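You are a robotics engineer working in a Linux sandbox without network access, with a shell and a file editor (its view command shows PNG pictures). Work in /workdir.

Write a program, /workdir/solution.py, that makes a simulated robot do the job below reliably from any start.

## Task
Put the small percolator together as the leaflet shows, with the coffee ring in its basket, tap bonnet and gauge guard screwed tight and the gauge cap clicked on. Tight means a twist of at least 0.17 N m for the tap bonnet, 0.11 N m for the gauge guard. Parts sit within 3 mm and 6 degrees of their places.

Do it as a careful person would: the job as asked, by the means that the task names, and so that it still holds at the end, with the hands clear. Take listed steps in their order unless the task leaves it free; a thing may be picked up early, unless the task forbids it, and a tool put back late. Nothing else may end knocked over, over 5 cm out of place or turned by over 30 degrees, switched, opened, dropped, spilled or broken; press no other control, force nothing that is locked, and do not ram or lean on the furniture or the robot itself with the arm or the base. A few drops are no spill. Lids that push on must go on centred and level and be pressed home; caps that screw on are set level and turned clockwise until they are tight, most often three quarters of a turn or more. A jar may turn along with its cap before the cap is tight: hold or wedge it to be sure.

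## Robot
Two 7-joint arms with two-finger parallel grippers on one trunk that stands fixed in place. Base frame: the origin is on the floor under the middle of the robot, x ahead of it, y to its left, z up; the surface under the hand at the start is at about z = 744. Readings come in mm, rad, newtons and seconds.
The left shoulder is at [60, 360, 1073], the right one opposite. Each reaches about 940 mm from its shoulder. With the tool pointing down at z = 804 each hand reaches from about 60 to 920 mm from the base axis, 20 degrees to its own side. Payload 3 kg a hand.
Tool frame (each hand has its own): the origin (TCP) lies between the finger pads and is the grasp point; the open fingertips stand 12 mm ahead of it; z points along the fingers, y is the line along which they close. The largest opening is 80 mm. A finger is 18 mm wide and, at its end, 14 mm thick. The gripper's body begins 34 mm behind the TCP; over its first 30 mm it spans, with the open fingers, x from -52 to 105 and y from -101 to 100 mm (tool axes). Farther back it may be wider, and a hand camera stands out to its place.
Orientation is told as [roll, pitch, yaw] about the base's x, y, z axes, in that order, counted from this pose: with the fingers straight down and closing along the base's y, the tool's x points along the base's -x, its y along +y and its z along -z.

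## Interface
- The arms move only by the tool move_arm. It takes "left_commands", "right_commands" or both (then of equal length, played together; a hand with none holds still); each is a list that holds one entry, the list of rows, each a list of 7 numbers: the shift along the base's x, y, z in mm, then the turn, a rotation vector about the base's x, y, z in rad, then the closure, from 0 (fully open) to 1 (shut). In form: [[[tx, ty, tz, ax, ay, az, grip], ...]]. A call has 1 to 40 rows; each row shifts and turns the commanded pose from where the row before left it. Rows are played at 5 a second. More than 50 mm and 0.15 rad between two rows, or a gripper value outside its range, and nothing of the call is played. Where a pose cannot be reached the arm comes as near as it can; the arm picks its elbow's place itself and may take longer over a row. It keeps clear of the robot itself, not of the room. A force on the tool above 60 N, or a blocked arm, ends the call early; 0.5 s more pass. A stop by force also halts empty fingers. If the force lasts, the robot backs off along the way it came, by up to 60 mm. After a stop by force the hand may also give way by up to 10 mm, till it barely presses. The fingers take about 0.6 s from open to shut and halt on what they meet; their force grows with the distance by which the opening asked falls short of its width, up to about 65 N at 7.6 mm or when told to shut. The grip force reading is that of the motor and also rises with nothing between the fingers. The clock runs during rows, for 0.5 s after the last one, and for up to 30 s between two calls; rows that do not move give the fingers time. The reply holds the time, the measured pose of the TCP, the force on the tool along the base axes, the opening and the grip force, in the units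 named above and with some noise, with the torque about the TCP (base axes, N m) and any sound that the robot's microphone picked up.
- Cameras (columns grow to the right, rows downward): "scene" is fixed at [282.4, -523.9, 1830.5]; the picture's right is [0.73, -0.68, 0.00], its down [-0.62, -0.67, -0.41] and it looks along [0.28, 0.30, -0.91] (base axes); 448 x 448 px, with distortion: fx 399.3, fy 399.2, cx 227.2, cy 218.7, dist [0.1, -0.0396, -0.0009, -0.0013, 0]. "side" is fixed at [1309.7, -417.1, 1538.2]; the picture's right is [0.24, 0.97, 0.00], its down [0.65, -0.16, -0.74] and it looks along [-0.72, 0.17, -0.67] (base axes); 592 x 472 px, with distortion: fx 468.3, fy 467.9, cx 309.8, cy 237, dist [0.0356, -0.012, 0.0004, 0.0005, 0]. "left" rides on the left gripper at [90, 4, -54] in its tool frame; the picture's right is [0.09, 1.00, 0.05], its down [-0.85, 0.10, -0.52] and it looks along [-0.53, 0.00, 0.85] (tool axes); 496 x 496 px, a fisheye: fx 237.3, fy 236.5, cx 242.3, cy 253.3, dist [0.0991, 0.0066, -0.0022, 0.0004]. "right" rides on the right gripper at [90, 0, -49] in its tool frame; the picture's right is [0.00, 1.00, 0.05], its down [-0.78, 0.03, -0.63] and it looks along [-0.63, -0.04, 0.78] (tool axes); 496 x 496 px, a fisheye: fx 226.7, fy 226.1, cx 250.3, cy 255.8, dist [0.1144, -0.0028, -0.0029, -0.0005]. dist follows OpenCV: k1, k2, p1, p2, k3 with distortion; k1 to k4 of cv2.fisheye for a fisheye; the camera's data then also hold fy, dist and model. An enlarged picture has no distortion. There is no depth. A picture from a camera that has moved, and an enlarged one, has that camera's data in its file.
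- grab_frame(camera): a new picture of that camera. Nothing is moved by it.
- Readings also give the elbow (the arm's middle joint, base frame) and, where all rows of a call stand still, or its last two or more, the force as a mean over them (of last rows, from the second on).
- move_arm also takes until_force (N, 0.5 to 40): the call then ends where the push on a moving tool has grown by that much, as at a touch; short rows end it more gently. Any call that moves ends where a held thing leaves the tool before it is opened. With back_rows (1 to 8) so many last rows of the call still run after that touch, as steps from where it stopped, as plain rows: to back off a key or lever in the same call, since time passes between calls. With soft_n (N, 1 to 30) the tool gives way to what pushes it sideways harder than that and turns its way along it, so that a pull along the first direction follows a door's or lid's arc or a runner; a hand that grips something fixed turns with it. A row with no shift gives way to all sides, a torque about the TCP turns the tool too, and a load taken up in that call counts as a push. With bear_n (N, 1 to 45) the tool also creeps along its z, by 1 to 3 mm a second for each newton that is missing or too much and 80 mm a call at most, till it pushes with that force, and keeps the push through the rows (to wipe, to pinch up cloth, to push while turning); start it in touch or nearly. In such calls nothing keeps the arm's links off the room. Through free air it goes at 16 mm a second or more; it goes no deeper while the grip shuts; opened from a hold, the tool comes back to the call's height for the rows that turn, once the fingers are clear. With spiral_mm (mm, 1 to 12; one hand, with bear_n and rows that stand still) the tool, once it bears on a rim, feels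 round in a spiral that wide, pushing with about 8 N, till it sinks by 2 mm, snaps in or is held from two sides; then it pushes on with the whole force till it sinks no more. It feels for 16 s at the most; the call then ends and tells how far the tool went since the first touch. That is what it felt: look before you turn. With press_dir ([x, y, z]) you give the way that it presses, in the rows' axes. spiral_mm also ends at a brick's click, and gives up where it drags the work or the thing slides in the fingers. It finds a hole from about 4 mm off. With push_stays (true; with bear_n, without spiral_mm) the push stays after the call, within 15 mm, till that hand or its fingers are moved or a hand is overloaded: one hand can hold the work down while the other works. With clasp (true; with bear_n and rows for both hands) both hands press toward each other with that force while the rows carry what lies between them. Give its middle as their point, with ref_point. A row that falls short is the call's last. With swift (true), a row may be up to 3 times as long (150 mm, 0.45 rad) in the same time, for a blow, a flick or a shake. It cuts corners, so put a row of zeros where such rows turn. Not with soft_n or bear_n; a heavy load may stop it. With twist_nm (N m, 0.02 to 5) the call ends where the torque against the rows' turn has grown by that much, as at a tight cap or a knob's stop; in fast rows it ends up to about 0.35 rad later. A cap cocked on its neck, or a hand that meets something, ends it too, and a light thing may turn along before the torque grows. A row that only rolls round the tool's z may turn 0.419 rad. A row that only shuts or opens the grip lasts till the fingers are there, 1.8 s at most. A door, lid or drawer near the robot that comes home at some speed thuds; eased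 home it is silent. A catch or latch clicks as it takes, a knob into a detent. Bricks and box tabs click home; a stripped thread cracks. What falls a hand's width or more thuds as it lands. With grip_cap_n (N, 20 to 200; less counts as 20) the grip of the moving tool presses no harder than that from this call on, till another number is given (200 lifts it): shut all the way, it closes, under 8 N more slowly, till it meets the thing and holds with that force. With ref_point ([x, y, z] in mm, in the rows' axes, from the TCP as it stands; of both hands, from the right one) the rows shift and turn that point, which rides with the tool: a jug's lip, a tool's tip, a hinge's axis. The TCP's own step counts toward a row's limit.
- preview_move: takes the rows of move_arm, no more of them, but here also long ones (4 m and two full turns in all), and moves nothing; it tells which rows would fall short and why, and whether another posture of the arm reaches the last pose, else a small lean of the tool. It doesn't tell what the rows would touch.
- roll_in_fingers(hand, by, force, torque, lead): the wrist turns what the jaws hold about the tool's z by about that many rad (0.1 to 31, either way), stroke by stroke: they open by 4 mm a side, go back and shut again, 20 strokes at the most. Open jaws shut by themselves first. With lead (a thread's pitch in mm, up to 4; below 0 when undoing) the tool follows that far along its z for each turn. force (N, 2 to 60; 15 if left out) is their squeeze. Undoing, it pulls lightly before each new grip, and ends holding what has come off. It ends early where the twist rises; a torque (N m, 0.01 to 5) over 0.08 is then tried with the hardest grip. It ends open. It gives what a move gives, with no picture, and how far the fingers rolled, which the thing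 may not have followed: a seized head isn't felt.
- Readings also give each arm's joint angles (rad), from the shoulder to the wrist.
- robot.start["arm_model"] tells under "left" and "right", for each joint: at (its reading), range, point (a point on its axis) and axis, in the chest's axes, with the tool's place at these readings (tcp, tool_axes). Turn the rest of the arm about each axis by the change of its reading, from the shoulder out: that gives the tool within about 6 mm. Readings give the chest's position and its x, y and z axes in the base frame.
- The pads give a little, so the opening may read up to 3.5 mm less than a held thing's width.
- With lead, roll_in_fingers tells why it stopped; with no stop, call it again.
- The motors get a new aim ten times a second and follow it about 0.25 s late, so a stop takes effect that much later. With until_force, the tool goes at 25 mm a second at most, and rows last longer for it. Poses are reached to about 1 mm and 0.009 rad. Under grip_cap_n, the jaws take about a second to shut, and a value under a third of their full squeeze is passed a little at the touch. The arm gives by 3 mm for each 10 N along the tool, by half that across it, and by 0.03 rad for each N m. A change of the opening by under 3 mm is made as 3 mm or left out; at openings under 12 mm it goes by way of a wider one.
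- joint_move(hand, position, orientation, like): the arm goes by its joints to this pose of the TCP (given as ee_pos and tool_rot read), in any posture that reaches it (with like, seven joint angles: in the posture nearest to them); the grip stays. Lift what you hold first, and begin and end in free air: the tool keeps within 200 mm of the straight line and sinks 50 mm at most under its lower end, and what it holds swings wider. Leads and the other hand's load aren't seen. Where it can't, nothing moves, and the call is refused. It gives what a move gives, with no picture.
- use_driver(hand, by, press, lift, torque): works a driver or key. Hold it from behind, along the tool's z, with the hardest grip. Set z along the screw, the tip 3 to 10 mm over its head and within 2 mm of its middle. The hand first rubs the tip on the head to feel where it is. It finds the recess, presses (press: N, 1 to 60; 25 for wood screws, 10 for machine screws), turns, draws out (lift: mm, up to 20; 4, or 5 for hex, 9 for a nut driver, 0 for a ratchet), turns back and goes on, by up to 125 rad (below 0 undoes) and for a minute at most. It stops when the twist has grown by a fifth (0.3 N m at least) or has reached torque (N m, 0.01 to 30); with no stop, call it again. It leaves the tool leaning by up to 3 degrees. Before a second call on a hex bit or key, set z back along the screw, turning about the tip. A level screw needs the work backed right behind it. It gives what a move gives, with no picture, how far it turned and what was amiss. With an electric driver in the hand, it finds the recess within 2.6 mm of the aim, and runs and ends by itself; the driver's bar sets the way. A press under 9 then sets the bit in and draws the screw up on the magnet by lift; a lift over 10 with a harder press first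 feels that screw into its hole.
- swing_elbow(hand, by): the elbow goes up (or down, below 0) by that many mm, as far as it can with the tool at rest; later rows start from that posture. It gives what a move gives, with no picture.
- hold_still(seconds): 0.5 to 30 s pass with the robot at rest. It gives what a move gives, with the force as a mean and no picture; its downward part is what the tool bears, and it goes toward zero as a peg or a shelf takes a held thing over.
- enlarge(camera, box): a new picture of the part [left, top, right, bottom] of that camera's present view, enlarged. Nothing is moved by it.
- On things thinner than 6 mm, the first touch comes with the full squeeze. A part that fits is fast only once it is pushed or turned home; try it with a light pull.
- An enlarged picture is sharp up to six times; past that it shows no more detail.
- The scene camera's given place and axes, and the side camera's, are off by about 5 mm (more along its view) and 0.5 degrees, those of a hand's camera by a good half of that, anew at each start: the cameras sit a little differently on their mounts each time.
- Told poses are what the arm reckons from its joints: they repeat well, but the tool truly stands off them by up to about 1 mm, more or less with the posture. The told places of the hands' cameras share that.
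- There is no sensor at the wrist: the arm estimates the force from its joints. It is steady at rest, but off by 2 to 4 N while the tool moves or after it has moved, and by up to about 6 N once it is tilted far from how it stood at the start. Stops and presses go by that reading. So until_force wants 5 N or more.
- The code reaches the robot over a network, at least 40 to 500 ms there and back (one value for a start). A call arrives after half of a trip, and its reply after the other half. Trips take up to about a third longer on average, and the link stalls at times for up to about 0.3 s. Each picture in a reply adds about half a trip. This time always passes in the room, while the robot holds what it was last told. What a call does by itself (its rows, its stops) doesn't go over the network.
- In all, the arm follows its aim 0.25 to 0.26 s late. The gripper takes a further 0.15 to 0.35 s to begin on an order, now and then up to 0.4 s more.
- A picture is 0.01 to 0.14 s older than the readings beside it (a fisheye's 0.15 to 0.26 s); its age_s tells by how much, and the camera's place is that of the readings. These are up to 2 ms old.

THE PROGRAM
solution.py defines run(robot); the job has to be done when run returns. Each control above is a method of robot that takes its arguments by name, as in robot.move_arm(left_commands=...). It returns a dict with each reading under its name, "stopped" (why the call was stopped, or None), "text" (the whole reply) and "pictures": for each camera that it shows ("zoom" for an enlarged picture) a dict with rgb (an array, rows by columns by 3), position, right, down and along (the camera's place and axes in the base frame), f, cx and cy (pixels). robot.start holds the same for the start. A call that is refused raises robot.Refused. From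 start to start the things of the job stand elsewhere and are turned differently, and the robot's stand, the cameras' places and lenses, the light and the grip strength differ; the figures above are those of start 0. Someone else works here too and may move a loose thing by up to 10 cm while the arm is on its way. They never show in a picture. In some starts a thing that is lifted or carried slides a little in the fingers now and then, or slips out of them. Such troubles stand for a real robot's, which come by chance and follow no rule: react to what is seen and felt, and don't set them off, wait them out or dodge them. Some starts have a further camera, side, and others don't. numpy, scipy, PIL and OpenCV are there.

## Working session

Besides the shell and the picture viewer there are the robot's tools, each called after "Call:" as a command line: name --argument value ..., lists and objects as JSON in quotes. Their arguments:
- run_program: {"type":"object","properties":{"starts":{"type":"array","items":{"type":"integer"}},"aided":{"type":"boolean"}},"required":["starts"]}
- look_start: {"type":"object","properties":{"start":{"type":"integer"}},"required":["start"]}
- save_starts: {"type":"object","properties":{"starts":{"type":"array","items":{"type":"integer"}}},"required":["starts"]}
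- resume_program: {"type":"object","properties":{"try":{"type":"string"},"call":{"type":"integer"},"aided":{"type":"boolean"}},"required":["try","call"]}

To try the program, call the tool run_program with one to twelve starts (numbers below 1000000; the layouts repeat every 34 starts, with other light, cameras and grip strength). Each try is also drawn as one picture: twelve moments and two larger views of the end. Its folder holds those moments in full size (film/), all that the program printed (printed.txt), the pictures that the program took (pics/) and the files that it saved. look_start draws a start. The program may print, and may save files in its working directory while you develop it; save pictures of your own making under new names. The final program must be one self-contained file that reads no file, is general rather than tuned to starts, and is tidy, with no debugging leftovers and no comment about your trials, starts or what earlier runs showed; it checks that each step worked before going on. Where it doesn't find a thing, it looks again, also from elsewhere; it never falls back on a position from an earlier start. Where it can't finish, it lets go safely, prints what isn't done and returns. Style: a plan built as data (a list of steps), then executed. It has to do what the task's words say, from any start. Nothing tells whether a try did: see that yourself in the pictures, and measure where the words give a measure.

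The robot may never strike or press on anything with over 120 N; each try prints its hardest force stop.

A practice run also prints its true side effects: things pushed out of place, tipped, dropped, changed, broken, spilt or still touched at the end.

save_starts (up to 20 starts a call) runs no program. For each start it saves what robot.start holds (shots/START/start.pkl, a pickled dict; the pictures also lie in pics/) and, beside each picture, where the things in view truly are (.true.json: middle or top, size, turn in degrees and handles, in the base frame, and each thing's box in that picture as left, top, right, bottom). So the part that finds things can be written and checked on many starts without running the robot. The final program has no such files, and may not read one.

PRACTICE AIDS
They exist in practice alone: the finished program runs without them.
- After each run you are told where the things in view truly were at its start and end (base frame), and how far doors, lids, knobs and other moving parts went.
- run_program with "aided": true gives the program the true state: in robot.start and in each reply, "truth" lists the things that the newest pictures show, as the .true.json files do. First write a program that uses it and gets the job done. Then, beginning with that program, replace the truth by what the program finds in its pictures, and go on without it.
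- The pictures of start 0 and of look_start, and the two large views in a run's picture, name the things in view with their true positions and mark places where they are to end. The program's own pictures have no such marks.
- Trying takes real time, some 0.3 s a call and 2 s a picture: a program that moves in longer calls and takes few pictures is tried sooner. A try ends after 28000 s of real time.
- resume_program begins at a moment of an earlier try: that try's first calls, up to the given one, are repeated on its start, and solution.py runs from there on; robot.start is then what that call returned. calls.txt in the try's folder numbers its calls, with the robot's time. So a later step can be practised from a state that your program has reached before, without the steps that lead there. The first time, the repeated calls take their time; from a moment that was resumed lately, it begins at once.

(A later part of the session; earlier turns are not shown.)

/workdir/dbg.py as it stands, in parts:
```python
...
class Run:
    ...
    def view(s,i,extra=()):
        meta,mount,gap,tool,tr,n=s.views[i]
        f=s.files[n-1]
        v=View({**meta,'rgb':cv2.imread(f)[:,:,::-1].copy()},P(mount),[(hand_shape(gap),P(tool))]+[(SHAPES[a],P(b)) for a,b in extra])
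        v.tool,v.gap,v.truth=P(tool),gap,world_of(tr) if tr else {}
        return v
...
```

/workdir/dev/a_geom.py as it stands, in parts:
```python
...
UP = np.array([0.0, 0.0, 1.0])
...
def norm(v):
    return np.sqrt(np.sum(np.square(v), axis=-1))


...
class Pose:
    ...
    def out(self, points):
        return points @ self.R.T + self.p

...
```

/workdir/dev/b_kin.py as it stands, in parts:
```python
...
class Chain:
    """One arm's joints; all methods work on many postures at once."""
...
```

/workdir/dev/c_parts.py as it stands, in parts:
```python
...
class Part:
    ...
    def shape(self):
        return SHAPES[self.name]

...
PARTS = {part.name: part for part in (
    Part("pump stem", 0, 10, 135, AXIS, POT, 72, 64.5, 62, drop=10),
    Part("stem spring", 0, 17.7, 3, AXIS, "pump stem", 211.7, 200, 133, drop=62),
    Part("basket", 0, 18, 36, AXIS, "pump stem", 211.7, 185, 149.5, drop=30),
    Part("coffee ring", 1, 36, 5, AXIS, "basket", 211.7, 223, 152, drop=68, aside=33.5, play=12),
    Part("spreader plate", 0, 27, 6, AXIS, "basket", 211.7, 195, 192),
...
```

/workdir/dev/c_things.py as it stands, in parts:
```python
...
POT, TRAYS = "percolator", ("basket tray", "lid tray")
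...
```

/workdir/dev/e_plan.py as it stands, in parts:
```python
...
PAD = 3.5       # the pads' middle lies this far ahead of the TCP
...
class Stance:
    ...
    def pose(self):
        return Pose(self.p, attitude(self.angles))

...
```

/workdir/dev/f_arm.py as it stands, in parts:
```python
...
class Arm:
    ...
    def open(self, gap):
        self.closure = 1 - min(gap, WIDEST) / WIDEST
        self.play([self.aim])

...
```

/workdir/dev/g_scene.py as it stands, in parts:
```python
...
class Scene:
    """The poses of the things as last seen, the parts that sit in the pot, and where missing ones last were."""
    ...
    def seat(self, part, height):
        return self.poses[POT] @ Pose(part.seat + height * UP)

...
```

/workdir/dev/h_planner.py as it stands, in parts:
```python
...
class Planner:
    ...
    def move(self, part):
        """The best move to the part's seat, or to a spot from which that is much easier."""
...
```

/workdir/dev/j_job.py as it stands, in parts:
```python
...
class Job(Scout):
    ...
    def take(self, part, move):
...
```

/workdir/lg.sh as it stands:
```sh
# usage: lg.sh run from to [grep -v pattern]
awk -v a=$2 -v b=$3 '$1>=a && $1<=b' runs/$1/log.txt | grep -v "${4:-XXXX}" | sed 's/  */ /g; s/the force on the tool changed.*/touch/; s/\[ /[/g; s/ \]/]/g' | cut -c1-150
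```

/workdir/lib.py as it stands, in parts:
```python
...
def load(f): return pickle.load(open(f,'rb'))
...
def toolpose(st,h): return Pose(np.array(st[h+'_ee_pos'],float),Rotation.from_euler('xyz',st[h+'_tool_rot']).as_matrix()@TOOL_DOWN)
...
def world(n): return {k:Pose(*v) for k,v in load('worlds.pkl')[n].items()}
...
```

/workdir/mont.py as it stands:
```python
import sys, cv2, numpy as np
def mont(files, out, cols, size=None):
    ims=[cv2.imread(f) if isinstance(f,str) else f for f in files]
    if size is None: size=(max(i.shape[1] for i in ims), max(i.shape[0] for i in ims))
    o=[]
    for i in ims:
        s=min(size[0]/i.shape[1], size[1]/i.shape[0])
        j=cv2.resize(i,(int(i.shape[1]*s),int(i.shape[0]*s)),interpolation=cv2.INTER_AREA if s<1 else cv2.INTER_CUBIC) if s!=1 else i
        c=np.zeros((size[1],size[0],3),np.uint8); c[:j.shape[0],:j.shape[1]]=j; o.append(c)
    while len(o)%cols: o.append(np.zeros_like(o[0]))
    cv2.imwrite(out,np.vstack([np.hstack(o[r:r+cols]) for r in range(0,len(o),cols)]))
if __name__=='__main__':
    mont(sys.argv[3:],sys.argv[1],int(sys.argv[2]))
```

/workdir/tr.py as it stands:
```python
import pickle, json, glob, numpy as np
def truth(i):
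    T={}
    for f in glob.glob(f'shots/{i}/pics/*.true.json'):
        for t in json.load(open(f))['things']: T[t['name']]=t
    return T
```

View /workdir/v/dbg.png

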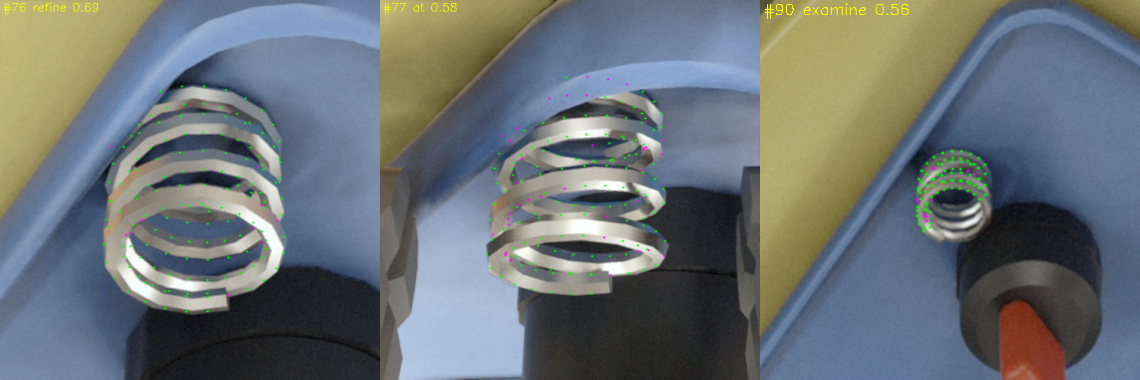

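```bash
cd /workdir && python3 -c "
import json
for t in json.load(open('start0/pics/000_scene.true.json')) if 0 else []: pass
from tr import truth
T=truth(0)
for n in ('basket tray','lid tray','coffee filter ring','stem spring','tap spring'): print({k:v for k,v in T[n].items() if k in('name','size','foot_top_z')})
"; cat > t28.py <<'E'
from lib import *
from types import SimpleNamespace as NS
for n in map(int,sys.argv[1:]):
    S=load(f'shots/{n}/start.pkl'); W=world(n); z=W[POT].p[2]
    sc=Scene(z); sc.poses=W
    H={h:NS(chain=Chain(S,h),aim=toolpose(S,h),side=h,offset=lambda s:99) for h in('left','right')}
    P=Planner(list(H.values()),sc); o=[]
    for s in list(PARTS.values())[:8]:
        if 'spring' in s.name:
            m=P.move(s); pose=W[s.name]
            pad=m.take.pose.out(PAD*UP); tip=m.take.pose.out(12*UP)
            o.append('%s %s tilt %d roll %d cost %.1f off %.1f overlap %.1f'%(s.name[:4],'D' if m.direct else 'R',np.degrees(m.take.tilt),np.degrees(m.take.roll),m.take.cost,norm((pad-pose.p)[:2]),pose.p[2]+s.shape.height-tip[2]))
        W[s.name]=sc.seat(s,s.home); sc.seated.append(s.name)
    print(n,' | '.join(x for x in o if float(x.split()[-1])<8.6 or float(x.split()[-3])>1 or ' R ' in x),flush=True)
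E
export OMP_NUM_THREADS=1 OPENBLAS_NUM_THREADS=1; (python3 t28.py $(seq 0 2 33) > /tmp/a.txt 2>&1 & python3 t28.py $(seq 1 2 33) > /tmp/b.txt 2>&1; wait; sort -n /tmp/a.txt /tmp/b.txt | grep -v "^[0-9]* tap  D tilt 22 roll 0 cost [12].. off 0.0 overlap 8.0$" | grep tilt)
```

```text
{'name': 'basket tray', 'size': [280.0, 280.0, 12.0], 'foot_top_z': [744.0, 756.0]}
{'name': 'lid tray', 'size': [280.0, 280.0, 24.0], 'foot_top_z': [744.0, 768.0]}
{'name': 'coffee filter ring', 'size': [100.0, 100.0, 18.0], 'foot_top_z': [748.0, 766.0]}
{'name': 'stem spring', 'size': [19.0, 19.0, 16.0], 'foot_top_z': [748.0, 764.0]}
{'name': 'tap spring', 'size': [16.0, 16.0, 14.0], 'foot_top_z': [744.0, 758.0]}
3 stem R tilt 8 roll 0 cost 2.8 off 0.0 overlap 11.6 | tap  D tilt 22 roll 0 cost 2.0 off 0.0 overlap 8.0
4 tap  R tilt 0 roll 0 cost 0.0 off 0.0 overlap 11.3
5 stem D tilt 8 roll 0 cost 3.3 off 0.0 overlap 6.8 | tap  D tilt 22 roll 0 cost 1.3 off 0.0 overlap 8.0
6 tap  D tilt 22 roll 0 cost 3.8 off 0.0 overlap 3.8
7 stem R tilt -14 roll -7 cost 6.0 off 0.0 overlap 5.0 | tap  D tilt 22 roll 0 cost 3.4 off 0.0 overlap 5.5
8 tap  D tilt 22 roll 0 cost 3.3 off 0.0 overlap 8.0
9 tap  D tilt 22 roll 0 cost 3.5 off 0.0 overlap 4.6
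10 stem D tilt 0 roll 0 cost 3.6 off 0.0 overlap 8.2 | tap  D tilt 22 roll 0 cost 1.8 off 0.0 overlap 8.0
11 stem D tilt -36 roll 0 cost 6.4 off 0.0 overlap 5.7 | tap  D tilt 22 roll 0 cost 1.5 off 0.0 overlap 8.0
12 tap  D tilt 28 roll 0 cost 3.5 off 0.0 overlap 5.7
14 stem D tilt 0 roll 0 cost 2.0 off 0.0 overlap 8.1 | tap  D tilt 22 roll 0 cost 2.5 off 0.0 overlap 8.0
16 tap  D tilt 22 roll 0 cost 5.7 off 0.0 overlap 2.8
17 tap  D tilt 22 roll 0 cost 4.0 off 0.0 overlap 2.7
19 stem D tilt 22 roll 0 cost 2.2 off 0.0 overlap 8.2 | tap  D tilt 22 roll 0 cost 1.5 off 0.0 overlap 8.0
21 tap  D tilt 22 roll 0 cost 2.6 off 0.0 overlap 5.5
22 stem R tilt 0 roll 0 cost 2.0 off 0.0 overlap 8.2 | tap  D tilt 22 roll 0 cost 1.5 off 0.0 overlap 8.0
23 stem D tilt 0 roll 0 cost 2.7 off 0.0 overlap 8.1 | tap  D tilt 22 roll 0 cost 2.1 off 0.0 overlap 8.0
25 stem R tilt -42 roll -14 cost 14.9 off 4.5 overlap 1.3 | tap  R tilt -14 roll 0 cost 0.6 off 0.0 overlap 9.0
29 stem D tilt 22 roll 0 cost 5.0 off 0.0 overlap 4.7 | tap  D tilt 22 roll 0 cost 1.5 off 0.0 overlap 8.0
31 stem D tilt 0 roll 0 cost 2.8 off 0.0 overlap 8.1 | tap  D tilt 22 roll 0 cost 1.5 off 0.0 overlap 8.0
32 stem D tilt 0 roll 0 cost 1.9 off 0.0 overlap 8.3 | tap  D tilt 22 roll 0 cost 4.3 off 0.0 overlap 2.7
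33 tap  D tilt 22 roll 0 cost 3.9 off 0.0 overlap 2.7
```

```bash
cd /workdir && sh lg.sh 023_start59 414 432 "suspect\|examine\|refine"; sh lg.sh 023_start59 750 756 "suspect\|examine\|refine";  sh lg.sh 023_start41 148 153 "suspect\|examine\|refine"; sh lg.sh 023_start44 112 127 "suspect\|examine\|refine"; sh lg.sh 023_start49 130 145 "suspect\|refine"
```

```text
 414 692 stroke 22 grip 28 F [-0.4 4.2 0.4] T 0.81 twist 0.55
 416 694 pot percolator m 0.55 s 0.68 d [-1. 1.3 -0.6] lean 0.0 err [-2.1 -1. -0.3] #208
 417 694 pot percolator m 0.56 s 0.37 d [0.5 0.5 0.6] lean 0.0 err [-1.7 -0.5 0.4] #209
 417 694 inspect bonnet m 0.76 s 1.00 d [0.1 0.2 -0.] lean 0.4 err [-0.7 -0.9 0.3] #210
 417 694 off [-0.24 -0.02 -0.05] 0.36
 417 694 TRUE [0.25 0.61 89.] tilt 0 yaw 147.0 pot [768.94 -268.85 734.] -39.0
 417 694 STEP fit gauge guard
 417 694 plan right direct [-45. 0. -8.] [-45. -0. -8.] 3.55
 418 697 travel right [779.27 -487.44 894.22] [-45. 0. -8.]
 422 703 plan right direct [-45. 0. -8.] [-45. 0. -8.] 0.52
 424 706 at gauge guard m 0.76 s 0.90 d [0.3 0. -0.6] lean 0.0 err [-0.3 -0.4 0.1] #213
 425 709 shut gap 21.1 miss [-0.4 -0.2 -1.18]
 426 709 held gauge guard m 0.79 s 0.87 d [-0.3 0. 0.1] lean 0.1 err [-0.6 -0.1 0.1] #214
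 427 711 travel right [791.81 -387.36 992.19] [-45. 0. -8.]
 430 715 held gauge guard m 0.83 s 0.86 d [-0. 0.1 0.1] lean 0.2 err [-0.7 0.3 0.3] #215
 432 715 pot percolator m 0.00 s 0.00 d [0. 0. -0.5] lean 0.0 err [0.5 -1.2 -0.1] #216
 432 715 pot percolator m 0.00 s 0.00 d [0. 0. -0.5] lean 0.0 err [0.5 -1.2 -0.1] #217
 432 715 pot percolator m 0.00 s 0.00 d [0. 0. -0.5] lean 0.0 err [0.5 -1.2 -0.1] #218
 432 715 TROUBLE the pot is not where it was
 750 1172 shut gap 29.2 miss [0.03 -0.63 -0.74]
 751 1172 held gauge cap m 0.88 s 0.83 d [0. 0.1 0.1] lean 0.3 err [0.3 -0.2 -0.1] #352
 752 1174 travel right [791.08 -387.28 1020.04] [-45. 0. -0.]
 754 1178 held gauge cap m 0.88 s 1.00 d [0.3 -0.1 -0.1] lean 0.6 err [0.5 0.2 -0.4] #353
 756 1178 pot percolator m 0.00 s 0.00 d [0. 0. -0.] lean 0.0 err [0.3 -0.8 -0.6] #354
 756 1178 pot percolator m 0.00 s 0.00 d [0. 0. -0.] lean 0.0 err [0.3 -0.8 -0.6] #355
 756 1178 pot percolator m 0.00 s 0.00 d [0. 0. -0.] lean 0.0 err [0.3 -0.8 -0.6] #356
 756 1178 TROUBLE the pot is not where it was
 148 252 held coffee ring m 0.63 s 0.81 d [0.2 1.3 -0.1] lean 0.8 err [-0.6 0.3 -0.1] #106
 149 254 travel right [697.76 -296.85 1021.45] [105. 0. -1.]
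 151 258 held coffee ring m 0.52 s 0.80 d [-0. -0. -0.1] lean 0.4 err [-0. -0.5 0.2] #107
 153 258 pot percolator m 0.36 s 0.45 d [0.9 -0.9 0.7] lean 0.0 err [-1.4 0.2 0.1] #108
 153 258 pot percolator m 0.36 s 0.44 d [0.9 -1.1 0.8] lean 0.0 err [-1.4 0. 0.2] #109
 153 258 pot percolator m 0.36 s 0.45 d [0.9 -1.1 0.9] lean 0.0 err [-1.5 0. 0.3] #110
 153 258 TROUBLE the pot is not where it was
 114 152 plan left direct [-90. 0. -22.] [-225. 0. -22.] 8.12
 116 155 at basket m 0.70 s 0.88 d [-0. 0. 0.] lean 0.0 err [0. 0.1 1.3] #72
 117 158 shut gap 16.5 miss [-0.15 -0.21 -1.12]
 118 158 held basket m 0.69 s 0.82 d [0.1 -0.1 0.2] lean 0.3 err [0. -0.6 1.2] #73
 119 159 travel left [676.75 -130.36 1060.19] [-225. -0. -22.]
 124 167 held basket m 0.71 s 0.83 d [-0. -0.1 -0.] lean 0.2 err [-0.5 0.4 1.3] #74
 126 167 pot percolator m 0.53 s 0.52 d [-1.2 -0.7 -0.3] lean 0.0 err [-0.6 0.8 -0.3] #75
 126 167 TROUBLE the basket cannot reach its place as it lies in the fingers
 126 167 travel left [555.05 -68.67 844.15] [-60. 0. -22.]
 130 204 held coffee ring m 0.72 s 0.82 d [0. 0.1 0.] lean 0.2 err [0.9 0.3 0.1] #83
 130 204 TRUE [-0.36 -0.02 207.] tilt 1 yaw 148.0 pot [787.65 27.89 738.] -76.0
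 134 208 pot percolator m 0.47 s 0.66 d [-0.8 -0. 0.7] lean 0.0 err [1.1 -0.3 0.3] #84
 134 208 inspect coffee ring m 0.13 s 0.81 d [9.3 -1.6 -0.] lean 0.1 err [6.1 -4.9 -85.7] #85
 134 208 off [-8.6 3.78 -0.] 0.09
 134 208 TRUE [-3.27 -3.42 238.] tilt 1 yaw 147.0 pot [787.65 27.89 738.] -76.0
 137 210 pot percolator m 0.55 s 0.72 d [-0.1 0. 0.3] lean 0.0 err [1.1 -0.3 0.6] #86
 137 210 inspect coffee ring m 0.18 s 0.97 d [1.9 -14.5 43.] lean 1.0 err [-1.2 -16.8 -87.4] #87
 137 210 off [1.66 14.48 43.] 1.05
 137 210 TRUE [-3.03 -2.45 283.] tilt 1 yaw 147.0 pot [787.65 27.89 738.] -76.0
 137 210 NOT SEATED
 137 210 FIND coffee ring [786.83 28.71 890.32] 180.0
 137 210 travel right [794.63 32.15 974.26] [195. 0. -15.]
 139 214 travel right [758.34 -82.6 1074.26] [75. 0. 0.]
 140 220 > move_arm None heard: thud
 142 220 examine coffee ring m 0.68 s 1.00 d [-1.1 0.7 -1.9] lean 0.0 err [-1.4 -0.5 -0.5] #88
 142 220 plan right direct [75. 0. 8.] [75. 0. 8.] 7.37
 143 223 travel right [670.16 -188.31 924.26] [75. 0. 8.]
```

```bash
cd /workdir && cat dev/d_hand.py | head -14; for s in 43 49 41 59 46 38 44; do awk '/STEP fit coffee/,/STEP fit spreader/' runs/023_start$s/log.txt | grep "shut gap\|>" | cut -c1-70; done; python3 - <<'E'
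from dbg import *
r=Run('023_start49')
ks=[k for k in r.views if 129<=k<=137]; print([(k,r.views[k][2]) for k in ks])
mont([r.view(k).rgb[:,:,::-1].copy() for k in ks[:3]],'v/dbg.png',3,(420,420))
E
```

```text
@lru_cache
def hand_shape(gap):
    """The hand at this opening, with the edges of its fingers that its own camera sees."""
    a, z, t, g = 8.85, -5.0, 9.5, 3.8
    ends = np.array([
        ((a, 0, z), (a, t, z)), ((a, t, z), (a, t, 8)), ((a, 0, z), (a, 0, g - 2.2)), ((a, 14.4, z), (a, 14.4, 8)),
        ((a, 0, g - 2.2), (a, 1.6, g)), ((a, 1.6, g), (a, 0, g + 2.2)), ((a, 0, z), (2.2, 0, z)),
        ((2.2, 0, z), (0, 1.6, z)), ((0, 1.6, z), (-2.2, 0, z)), ((-2.2, 0, z), (-a, 0, z)),
        ((-a, 0, z), (-a, 8.4, z)), ((-a, 8.4, z), (a, 8.4, z)), ((8.55, 1, 10.4), (8.55, t, 10.4)),
        ((9.86, 25.7, -21), (9.86, 25.7, -31)), ((8.74, 15.26, z), (9.86, 25.7, -21)),
        ((-a, 8.4, z), (-10.36, 18.1, -24))]) + vec(0, gap / 2, 0)
    pieces = [Block((-30, -110, -100), (22, 110, -33)), Lines(np.r_[ends, ends * (1, -1, 1)], 1.0)]
    for at in (ORIGIN, upright((0, 0, 0), pi)):
        pieces += [Block((-8.3, gap / 2 + 1.7, -4.9), (8.3, gap / 2 + 14.2, 10.2), at),
 129  196   shut gap 35.1 miss [-0.52 -0.22  0.25]
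 120  190   shut gap 35.0 miss [-0.21 -0.11  0.87]
 140  220    > move_arm None heard: thud
 159  241   shut gap 34.3 miss [-0.3   0.28  0.03]
 147  252   shut gap 35.0 miss [-0.05 -0.05  1.06]
 171  288   shut gap 35.0 miss [-0.35  0.26  0.37]
 133  227   shut gap 34.0 miss [-0.3   0.25  0.3 ]
 152  217   shut gap 35.3 miss [0.07 0.55 1.05]
 120  155   shut gap 35.1 miss [-0.11 -0.34 -0.43]
 171  242   shut gap 34.2 miss [ 0.31 -0.32  0.83]
[(130, 35), (133, 44), (134, 44), (136, 44), (137, 44)]
```

View /workdir/v/dbg.png

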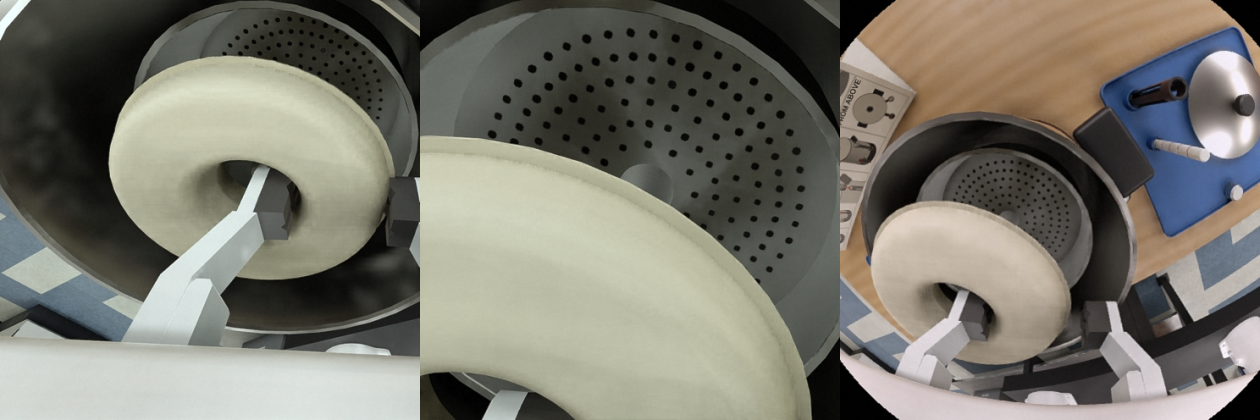

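```bash
cd /workdir && wc -l dev/*.py && cat dev/j_job.py
```

```text
   138 dev/a_geom.py
    73 dev/b_kin.py
    46 dev/base0.py
    45 dev/c_parts.py
   172 dev/c_shapes.py
    58 dev/c_shapes_old.py
    89 dev/c_things.py
    27 dev/d_hand.py
   216 dev/d_vision.py
    16 dev/e1.py
    51 dev/e2.py
    17 dev/e3.py
    13 dev/e4.py
    26 dev/e5.py
   146 dev/e_plan.py
   180 dev/f_arm.py
    98 dev/g_exp.py
   144 dev/g_scene.py
   117 dev/h_exp.py
   152 dev/h_planner.py
   157 dev/i_scout.py
   379 dev/j_job.py
    25 dev/x1.py
    40 dev/x2.py
     1 dev/x3.py
     1 dev/x4.py
    70 dev/z_debug.py
  2497 total
# ---------------------------------------------------------------- the job

THREAD = rad(1070)  # about so far the bonnet and the guard turn before they are tight


class Job(Scout):
    def approach(self, part):
        """Brings a hand right over the part, looking on the way; tells the move that it is to make."""
        scene, ready, sought = self.scene, None, set()
        for _ in range(8):
            if part.name not in scene.poses and not self.find(part.name, scene.last[part.name], SHOVE + 60):
                raise DeadEnd(f"the {part.name} was not found")
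            move = self.planner.move(part)
            hand, take = move.hand, move.take
            D.log(" plan", hand.side, "direct" if move.direct else "RELAY", np.degrees(take.angles).round(), np.degrees(move.put.angles).round(), move.cost)  #D
            if hand is ready and hand.offset(take) < 10:
                return move
            ready, low = None, max(scene.cloud(part.name)[:, 2].max() + 32, scene.table + 80, take.p[2] + 35)
            if abs(hand.gap - part.width - part.play) > 2:
                hand.open(part.width + part.play)
            for height in [scene.table + CLEAR] * int(low < scene.table + CLEAR - 30) + [low]:
                self.travel(hand, take.shifted((height - take.p[2]) * UP))
                if not self.review(hand, take.p, sought):
                    break
            else:
                hand.first_view = hand.zoom(scene.cloud(part.name))
                if scene.refine(part.name, [hand.first_view], 4, FAINT):
                    ready = hand
                else:
                    scene.forget(part.name)
        raise Trouble(f"no hand got over the {part.name}")

    def take(self, part, move):
        hand, scene, pose = move.hand, self.scene, self.scene.poses[part.name]
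        above = move.take.shifted((hand.aim.p[2] - move.take.p[2] - 8) * UP).pose
        hand.play(line(hand.aim, above, 5) + line(above, move.take.pose, 5), until_force=TOUCH)
        if hand.pose.p[2] > move.take.p[2] + 5:
            raise Trouble(f"the hand met something over the {part.name}")
        things, views = scene.things(part.name), [hand.first_view, hand.zoom(scene.cloud(part.name))]
        fit = Fitting(part.shape, pose, views, (1.5, 1.5, 1.5) + (0.03 * fallen(pose),) * 3, things).solve(2.5)
        D.fit("at", part.name, fit, pose, views[1].tool)  #D
        if fit.match < FAINT:
            raise Trouble(f"the {part.name} was not where the hand came down")
        grasp = pose.into(move.take.p)[2] * UP
        miss = (move.take.p - hand.pose.p + fit.pose.out(grasp) - pose.out(grasp)) * (1, 1, not hand.reply["stopped"])
        if norm(miss) > 1.5:
            hand.shift(miss, 2, until_force=TOUCH)
        hand.shut(GRIP)
        held = hand.pose.inverse() @ fit.pose
        hand.part, hand.held = part, held.shifted(vec(0, -held.out(grasp)[1] - part.aside, 0))
        scene.forget(part.name)
        D.log("  shut gap", hand.gap, "miss", miss)  #D
        hand.refit(things, 0.5)

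    def let_go(self, hand):
        """Opens the fingers and draws them up clear of the part."""
        part, pose = hand.part, hand.pose @ hand.held
        hand.open(part.width + RELEASE)
        hand.part = None
        self.scene.note(part.name, pose)
        hand.shift(max(self.scene.cloud(part.name)[:, 2].max() + 32 - hand.aim.p[2], 25) * UP, 12)

    def set_down(self, hand, planned=None):
        """Sets the held part on a free spot, as near as may be to the planned stance."""
        part, scene = hand.part, self.scene
        spots = scene.free_spots(part)
        for height in (45, 30):
            stances = self.planner.rests(hand, part, hand.held, scene.relief(), spots)
            if not stances:
                raise Trouble(f"there is no free spot for the {part.name}")
            planned = min(stances, key=lambda stance: stance.cost + (planned is not None and stance.distance(planned)))
            self.travel(hand, planned.shifted(height * UP))
            with suppress(Trouble):
                hand.refit(scene.things(), 1.5)
        hand.play(line(hand.aim, planned.shifted(5 * UP).pose, 5)
                  + line(planned.shifted(5 * UP).pose, planned.shifted(-1.5 * UP).pose, 1.3), until_force=TOUCH)
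        self.let_go(hand)

    def fit_pot(self, part, views, reaches):
        """Finds the pot anew, most exactly at the part's seat; tells whether it was seen."""
        scene, fit = self.scene, best_of([])
        guess = scene.poses[POT].shifted((scene.table - scene.poses[POT].p[2]) / 2 * UP)
        for reach in reaches:
            doubt = (0.7 * reach, 0.7 * reach, 1.0, 0, 0, 0.005 * reach)
            fit = Fitting(SHAPES[POT], guess, views, doubt, scene.things(POT), scene.seat(part, part.entry)).solve(reach)
            D.fit("pot", POT, fit, scene.poses[POT], views[-1].tool, part.seat + part.entry * UP)  #D
            if fit.match > 0.42:
                scene.note(POT, fit.pose)
                return True
        return False

    def mouth(self, part, views):
        """Where the part enters what it goes onto."""
        scene = self.scene
        if part.onto == POT:
            return scene.seat(part, part.entry).p
        onto, pose = PARTS[part.onto], scene.poses[part.onto]
        fit = Fitting(onto.shape, pose, views, (0.6, 0.6, 0.8, 0.012, 0.012, 0), scene.things(onto.name), pose).solve(3)
        D.fit("onto", onto.name, fit, pose, views[-1].tool, (part.entry - onto.home) * UP)  #D
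        if fit.match > FAINT:
            scene.note(onto.name, fit.pose)
        return scene.poses[onto.name].out((part.entry - onto.home) * UP)

    def hover(self, hand):
        """The stance in which the held part hangs over its seat, and how far it can go down from there."""
        part = hand.part
        puts = self.planner.puts(hand, part, hand.held, self.planner.room(part))
        for put in sorted(puts, key=lambda put: put.cost + min(2, hand.offset(put) / 20) + hand.offset(put) / 900):
            depth = self.scene.seat(part, part.entry + HOVER).p[2] - (put.pose @ hand.held).p[2]
            hover = put.shifted(depth * UP)
            if hand.offset(hover) < 10 or self.way(hand, hand.stance, hover):
                return hover, depth
        raise Trouble(f"the {part.name} cannot reach its place as it lies in the fingers")

    def line_up(self, hand):
        """Holds the part over its seat and looks at both; tells where it enters and how low its foot can go."""
        part, scene, wide = hand.part, self.scene, hand.part.shape.radius > 40
        hover, _ = self.hover(hand)
        steps = [(part.shape.radius + 8) * level(hover.yaw + swing) for swing in (0, 0.6, -0.6, 1.2, -1.2) if wide]
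        asides = [hover.shifted(step + 42 * UP) for step in steps]
        self.travel(hand, next((aside for aside in asides if self.planner.fits(hand, aside)), hover.shifted(42 * UP)))
        around = scene.seat(part, part.entry).out(np.r_[circle(24, 0), circle(24, -40)])
        hand.refit(scene.things(), 1.2)
        views = [hand.past_part(view) for view in (hand.frame(), hand.zoom(around, 60 * wide + 5))]
        if not self.fit_pot(part, views, (4, 10, 25)):
            raise Trouble("the pot is not where it was")
        hover, depth = self.hover(hand)
        self.travel(hand, hover)
        near = hand.zoom(np.r_[around, (hand.pose @ hand.held).out(part.shape.cloud)], 20 * wide + 4)
        hand.refit(scene.things(), 0.8, near)
        views = views[not wide:] + [hand.past_part(near)]
        self.fit_pot(part, views, (2,))
        mouth = self.mouth(part, views)
        return mouth, mouth[2] + HOVER - depth

    def lower(self, hand, mouth, floor):
        """Lowers the held part upright through the mouth; tells the height of its foot in the pot."""
        part, scene = hand.part, self.scene
        base = mouth[2] - part.entry
        floor -= 2.5 * (floor < base + part.rest + 0.5)
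        R = attitude(vec(hand.stance.yaw, *righting(hand.held)))
        centre = scene.seat(part, 0).p if part.onto == "pump stem" else mouth
        heights = [mouth[2] + HOVER] * 2
        while heights[-1] > floor:
            slow = heights[-1] > mouth[2] - 22 or heights[-1] < max(floor, base + part.inside * part.push) + 12
            heights.append(max(floor, heights[-1] - (1.5 if slow else 5)))
        shares = np.interp(heights, (mouth[2] - 45, mouth[2] - 15), (1, 0))
        poses = [Pose(vec(*(mouth + share * (centre - mouth))[:2], height) - R @ hand.held.p, R)
                 for share, height in zip(shares, heights)]
        hand.play(line(hand.aim, poses[0], 3) + poses[1:], until_force=TOUCH)
        D.log("  lowered to", (hand.pose @ hand.held).p[2] - base, "floor", floor - base, "off", ((hand.pose @ hand.held).p - mouth)[:2], "F", hand.reading("ft_force"))  #D
        hand.refit(scene.things(), 0.6)
        D.truly(part)  #D
        return (hand.pose @ hand.held).p[2] - base

    def twist_in(self, hand):
        """Works the held part home by turning it to and fro; a straight push would tip the pot."""
        part, foot, (low, high) = hand.part, (hand.pose @ hand.held).p, self.planner.leeway(hand)
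        depth, within = foot[2] - self.scene.seat(part, part.home - 3).p[2], hand.aim.shifted(-foot)
        yaws = np.r_[span(0, high, 0.135), span(high, low, 0.135), span(low, 0, 0.135)][1:]
        count = ceil(depth / (4.4 * (high - low))) * len(yaws)
        hand.shut(55)
        hand.play([upright(foot - depth * min(1, k / count) * UP, yaws[k % len(yaws)]) @ within
                   for k in range(count + len(yaws))], until_force=13)
        D.log("  twisted", np.degrees([low, high]), "to", (hand.pose @ hand.held).p[2] - self.scene.poses[POT].p[2], "F", hand.reading("ft_force"), "gap", hand.gap); hand.zoom((hand.pose @ hand.held).out(part.shape.cloud), 20); D.truly(part)  #D

    def press(self, hand):
        """Presses the held part harder and harder, till it clicks or sinks no more."""
        part, before = hand.part, np.inf
        for force in (18, 28, 36, 44, 51):
            hand.bear(force)
            short = (hand.pose @ hand.held).p[2] - self.scene.seat(part, part.home).p[2]
            D.log("  pressed", force, "short", short, "F", hand.reading("ft_force"), "gap", hand.gap)  #D
            if hand.clicked if part.click else short < 2.5 and force > 30 and before - short < 0.8:
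                break
            before = short
        hand.shift((hand.pose.p[2] - hand.aim.p[2] - 1) * UP, 7)

    def seat(self, hand):
        """Lets go of a part that has found its way in, after bringing it home if it takes a push."""
        if hand.part.push:
            self.twist_in(hand) if hand.part.soft else self.press(hand)
        self.let_go(hand)

    def insert(self, hand):
        part = hand.part
        for peck in (0, -1.3, 1.3, 0, -2.4, 2.4):
            mouth, floor = self.line_up(hand)
            height = self.lower(hand, mouth + peck * level(hand.stance.yaw), floor)
            if height < part.inside:
                return self.seat(hand)
            D.log("  BLOCKED", height)  #D
            hand.shift((part.entry + HOVER - height) * UP, 6)
        raise Trouble(f"the {part.name} did not go in")

    def inspect(self, hand, part, height):
        """Looks from where the hand is, and in doubt from higher up, whether the part sits at this height."""
        scene, shape, views = self.scene, part.shape, []
        doubt = (3, 3, 0.6) if part.aside else (0.6, 0.6, 2.5)
        for rise in (0, 45):
            if rise:
                hand.shift(rise * UP)
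            cloud = scene.seat(part, height).out(np.r_[shape.cloud, circle(22, -25), circle(22, part.entry - height)])
            views += [hand.zoom(cloud)] + ([hand.frame()] if part.seat is AXIS else [])
            scene.note(part.name, scene.seat(part, height))
            self.fit_pot(part, views, (2,))
            seat = scene.seat(part, height)
            fit = best_of(Fitting(shape, seat @ upright(lift * UP, 2 * pi * k / shape.spins), views,
                                  doubt + (0.015, 0.015, 0.4 * (shape.spins > 1)), scene.things(part.name)).solve(4)
                          for lift in span(0, (part.entry - height) * bool(rise), 9) for k in range(shape.spins))
            off = seat.into(fit.pose.out(shape.middle)) - shape.middle
            D.fit("inspect", part.name, fit, seat); D.log("  off", off, np.degrees(fit.pose.lean)); D.truly(part)  #D
            if fit.match > FAINT and norm(off) < 2.8 and fit.pose.lean < rad(5.5):
                scene.note(part.name, fit.pose)
                return True
        if fit.match > SEEN:
            scene.note(part.name, fit.pose)
        else:
            scene.forget(part.name)
        return False

    def recover(self):
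        """Gets both hands empty and up into free air."""
        for hand in self.hands:
            if part := hand.part:
                self.scene.last[part.name] = hand.pose.p
                if hand.gap < EMPTY:
                    hand.part = None
                elif self.scene.depth(part, hand.pose @ hand.held) < part.inside:
                    self.let_go(hand)
            if hand.aim.p[2] < self.scene.table + HIGH - 40:
                hand.shift(40 * UP, 10)
            if hand.part:
                self.set_down(hand)

    def fit(self, name):
        """Takes a part to its seat, trying anew till it is seen to sit there."""
        part, scene, reason, tries = PARTS[name], self.scene, "it did not sit right", 0
        for hand in self.hands:
            hand.clicked = False
        for _ in range(10):
            try:
                self.recover() if any(hand.part for hand in self.hands) else None
                move = self.approach(part)
                hand, wedged = move.hand, part.push and scene.depth(part) < part.inside
                self.take(part, move)
                if wedged:
                    self.seat(hand)
                else:
                    hand.follow([hand.stance.shifted(height * UP) for height in (4, 10, 18, 30)])
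                    if not move.direct:
                        self.set_down(hand, move.put)
                        continue
                    self.insert(hand)
                tries += 1
                if self.inspect(hand, part, part.rest) and (
                        any(hand.clicked for hand in self.hands) if part.click
                        else not part.push or tries > 2 or scene.depth(part) < part.home + 1.8):
                    return scene.seated.append(name)
                D.log("  NOT SEATED")  #D
            except DeadEnd:
                raise
            except Trouble as trouble:
                reason = trouble
                D.log("  TROUBLE", trouble)  #D
                with suppress(Trouble):
                    self.recover()
        raise DeadEnd(reason)

    def centre(self, hand, part, views):
        """Looks where a part on its thread stands now; the pot has gone with it."""
        scene, pose, spins = self.scene, self.scene.poses[part.name], part.shape.spins
        views.append(hand.zoom(scene.cloud(part.name)))
        fit = best_of(Fitting(part.shape, upright(pose.p, 2 * pi * k / spins), views[-2:], (2, 2, 1, 0, 0, 0.3 * (spins > 1)),
                              scene.things(part.name)).solve(4) for k in range(spins))
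        D.fit("centre", part.name, fit, pose, hand.pose, part.bite * UP); D.truly(part)  #D
        if fit.match < FAINT:
            raise Trouble(f"the {part.name} is not seen on its thread")
        scene.note(POT, scene.poses[POT].shifted((fit.pose.p - pose.p) * (1, 1, 0)))
        scene.note(part.name, fit.pose)

    def turn_on(self, part, twist):
        """Turns a part by long and light strokes, at last by short and firm ones, till it bears well over this twist."""
        scene, views = self.scene, []
        hand, stance, sweep = self.planner.sweep(part)
        within, clear = stance.pose.shifted(-scene.seat(part, part.home).p), (part.shape.height - part.bite + 25) * UP

        def arc(first, last, step):
            return [upright(scene.poses[part.name].p, -yaw) @ within for yaw in span(first, last, step)]

        hand.open(part.width + RELEASE + 4)
        self.travel(hand, stance.shifted(clear + part.thread * UP))
        self.centre(hand, part, views)
        hand.go(arc(0, 0, 1)[0], 5, until_force=TOUCH)
        if hand.pose.p[2] > arc(0, 0, 1)[0].p[2] + 5:
            raise Trouble(f"the hand met something over the {part.name}")
        self.centre(hand, part, views)
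        turned, grip, borne = 0.0, 0, 0
        for count in range(36):
            angle = min(sweep, rad(22) if grip else THREAD - turned)
            stroke = arc(0, angle, 0.07 if grip else 0.14)
            hand.shut(grip or LIGHT_GRIP, stroke[1:] + stroke[-1:] * 2)
            loaded, pushed, gripped = hand.reading("ft_torque")[2], hand.reading("ft_force"), hand.gap > part.width - 5
            hand.open(part.width + RELEASE)
            felt = (loaded - hand.reading("ft_torque")[2]) * gripped
            D.log("  stroke", round(np.degrees(angle)), "grip", grip, "F", pushed - hand.reading("ft_force"), "T", loaded, "twist", felt)  #D
            turned, borne = turned + angle, (borne + 1) * (felt > twist + 0.1)
            if borne == 2:
                hand.shift(clear, 12)
                return hand
            if felt > 0.12 or turned > THREAD - rad(20):
                grip = min(grip + 6 * (felt > 0.12 and not borne), 50) if grip else 28
            else:
                grip = 0
            look = count % 3 == 0 or felt > 0.12 or norm((pushed - hand.reading("ft_force"))[:2]) > 3
            if look:
                self.centre(hand, part, views := [])
            hand.play(arc(angle, 0, 0.3), swift=True)
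            if look:
                self.centre(hand, part, views)
                hand.go(arc(0, 0, 1)[0])
        raise DeadEnd(f"the {part.name} did not get tight")

    def screw(self, name, twist):
        """Screws a part tight, and makes sure that it sits at its place then."""
        part, reason = PARTS[name], "it did not screw down"
        for _ in range(3):
            try:
                hand = self.turn_on(part, twist)
                self.fit_pot(part, [hand.frame()], (8, 20))
                if self.inspect(hand, part, part.home):
                    return
            except DeadEnd:
                raise
            except Trouble as trouble:
                reason = trouble
                D.log("  TROUBLE", trouble)  #D
                self.recover()
        raise DeadEnd(reason)

    def withdraw(self):
        """Lets go safely and takes both hands clear."""
        with suppress(Trouble):
            self.recover()
        for hand in self.hands:
            with suppress(Trouble):
                self.park(hand)


PLAN = [
    ("survey",),
    ("fit", "pump stem"),
    ("fit", "stem spring"),
    ("fit", "basket"),
    ("fit", "coffee ring"),
    ("fit", "spreader plate"),
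    ("fit", "lid"),
    ("fit", "seat cup"),
    ("fit", "tap spring"),
    ("fit", "bonnet"),
    ("screw", "bonnet", 0.17),
    ("fit", "gauge guard"),
    ("screw", "gauge guard", 0.11),
    ("fit", "sight tube"),
    ("fit", "gauge cap"),
]


def run(robot):
    robot = D.wrap(robot)  #D
    job = Job(robot)
    for index, (action, *details) in enumerate(PLAN):
        try:
            D.log("STEP", action, *details)  #D
            getattr(job, action)(*details)
        except Trouble as trouble:
            print(f"Stopped: {trouble}. Not done: " + ", ".join(" ".join(step[:2]) for step in PLAN[index:]))
            break
    job.withdraw()
```

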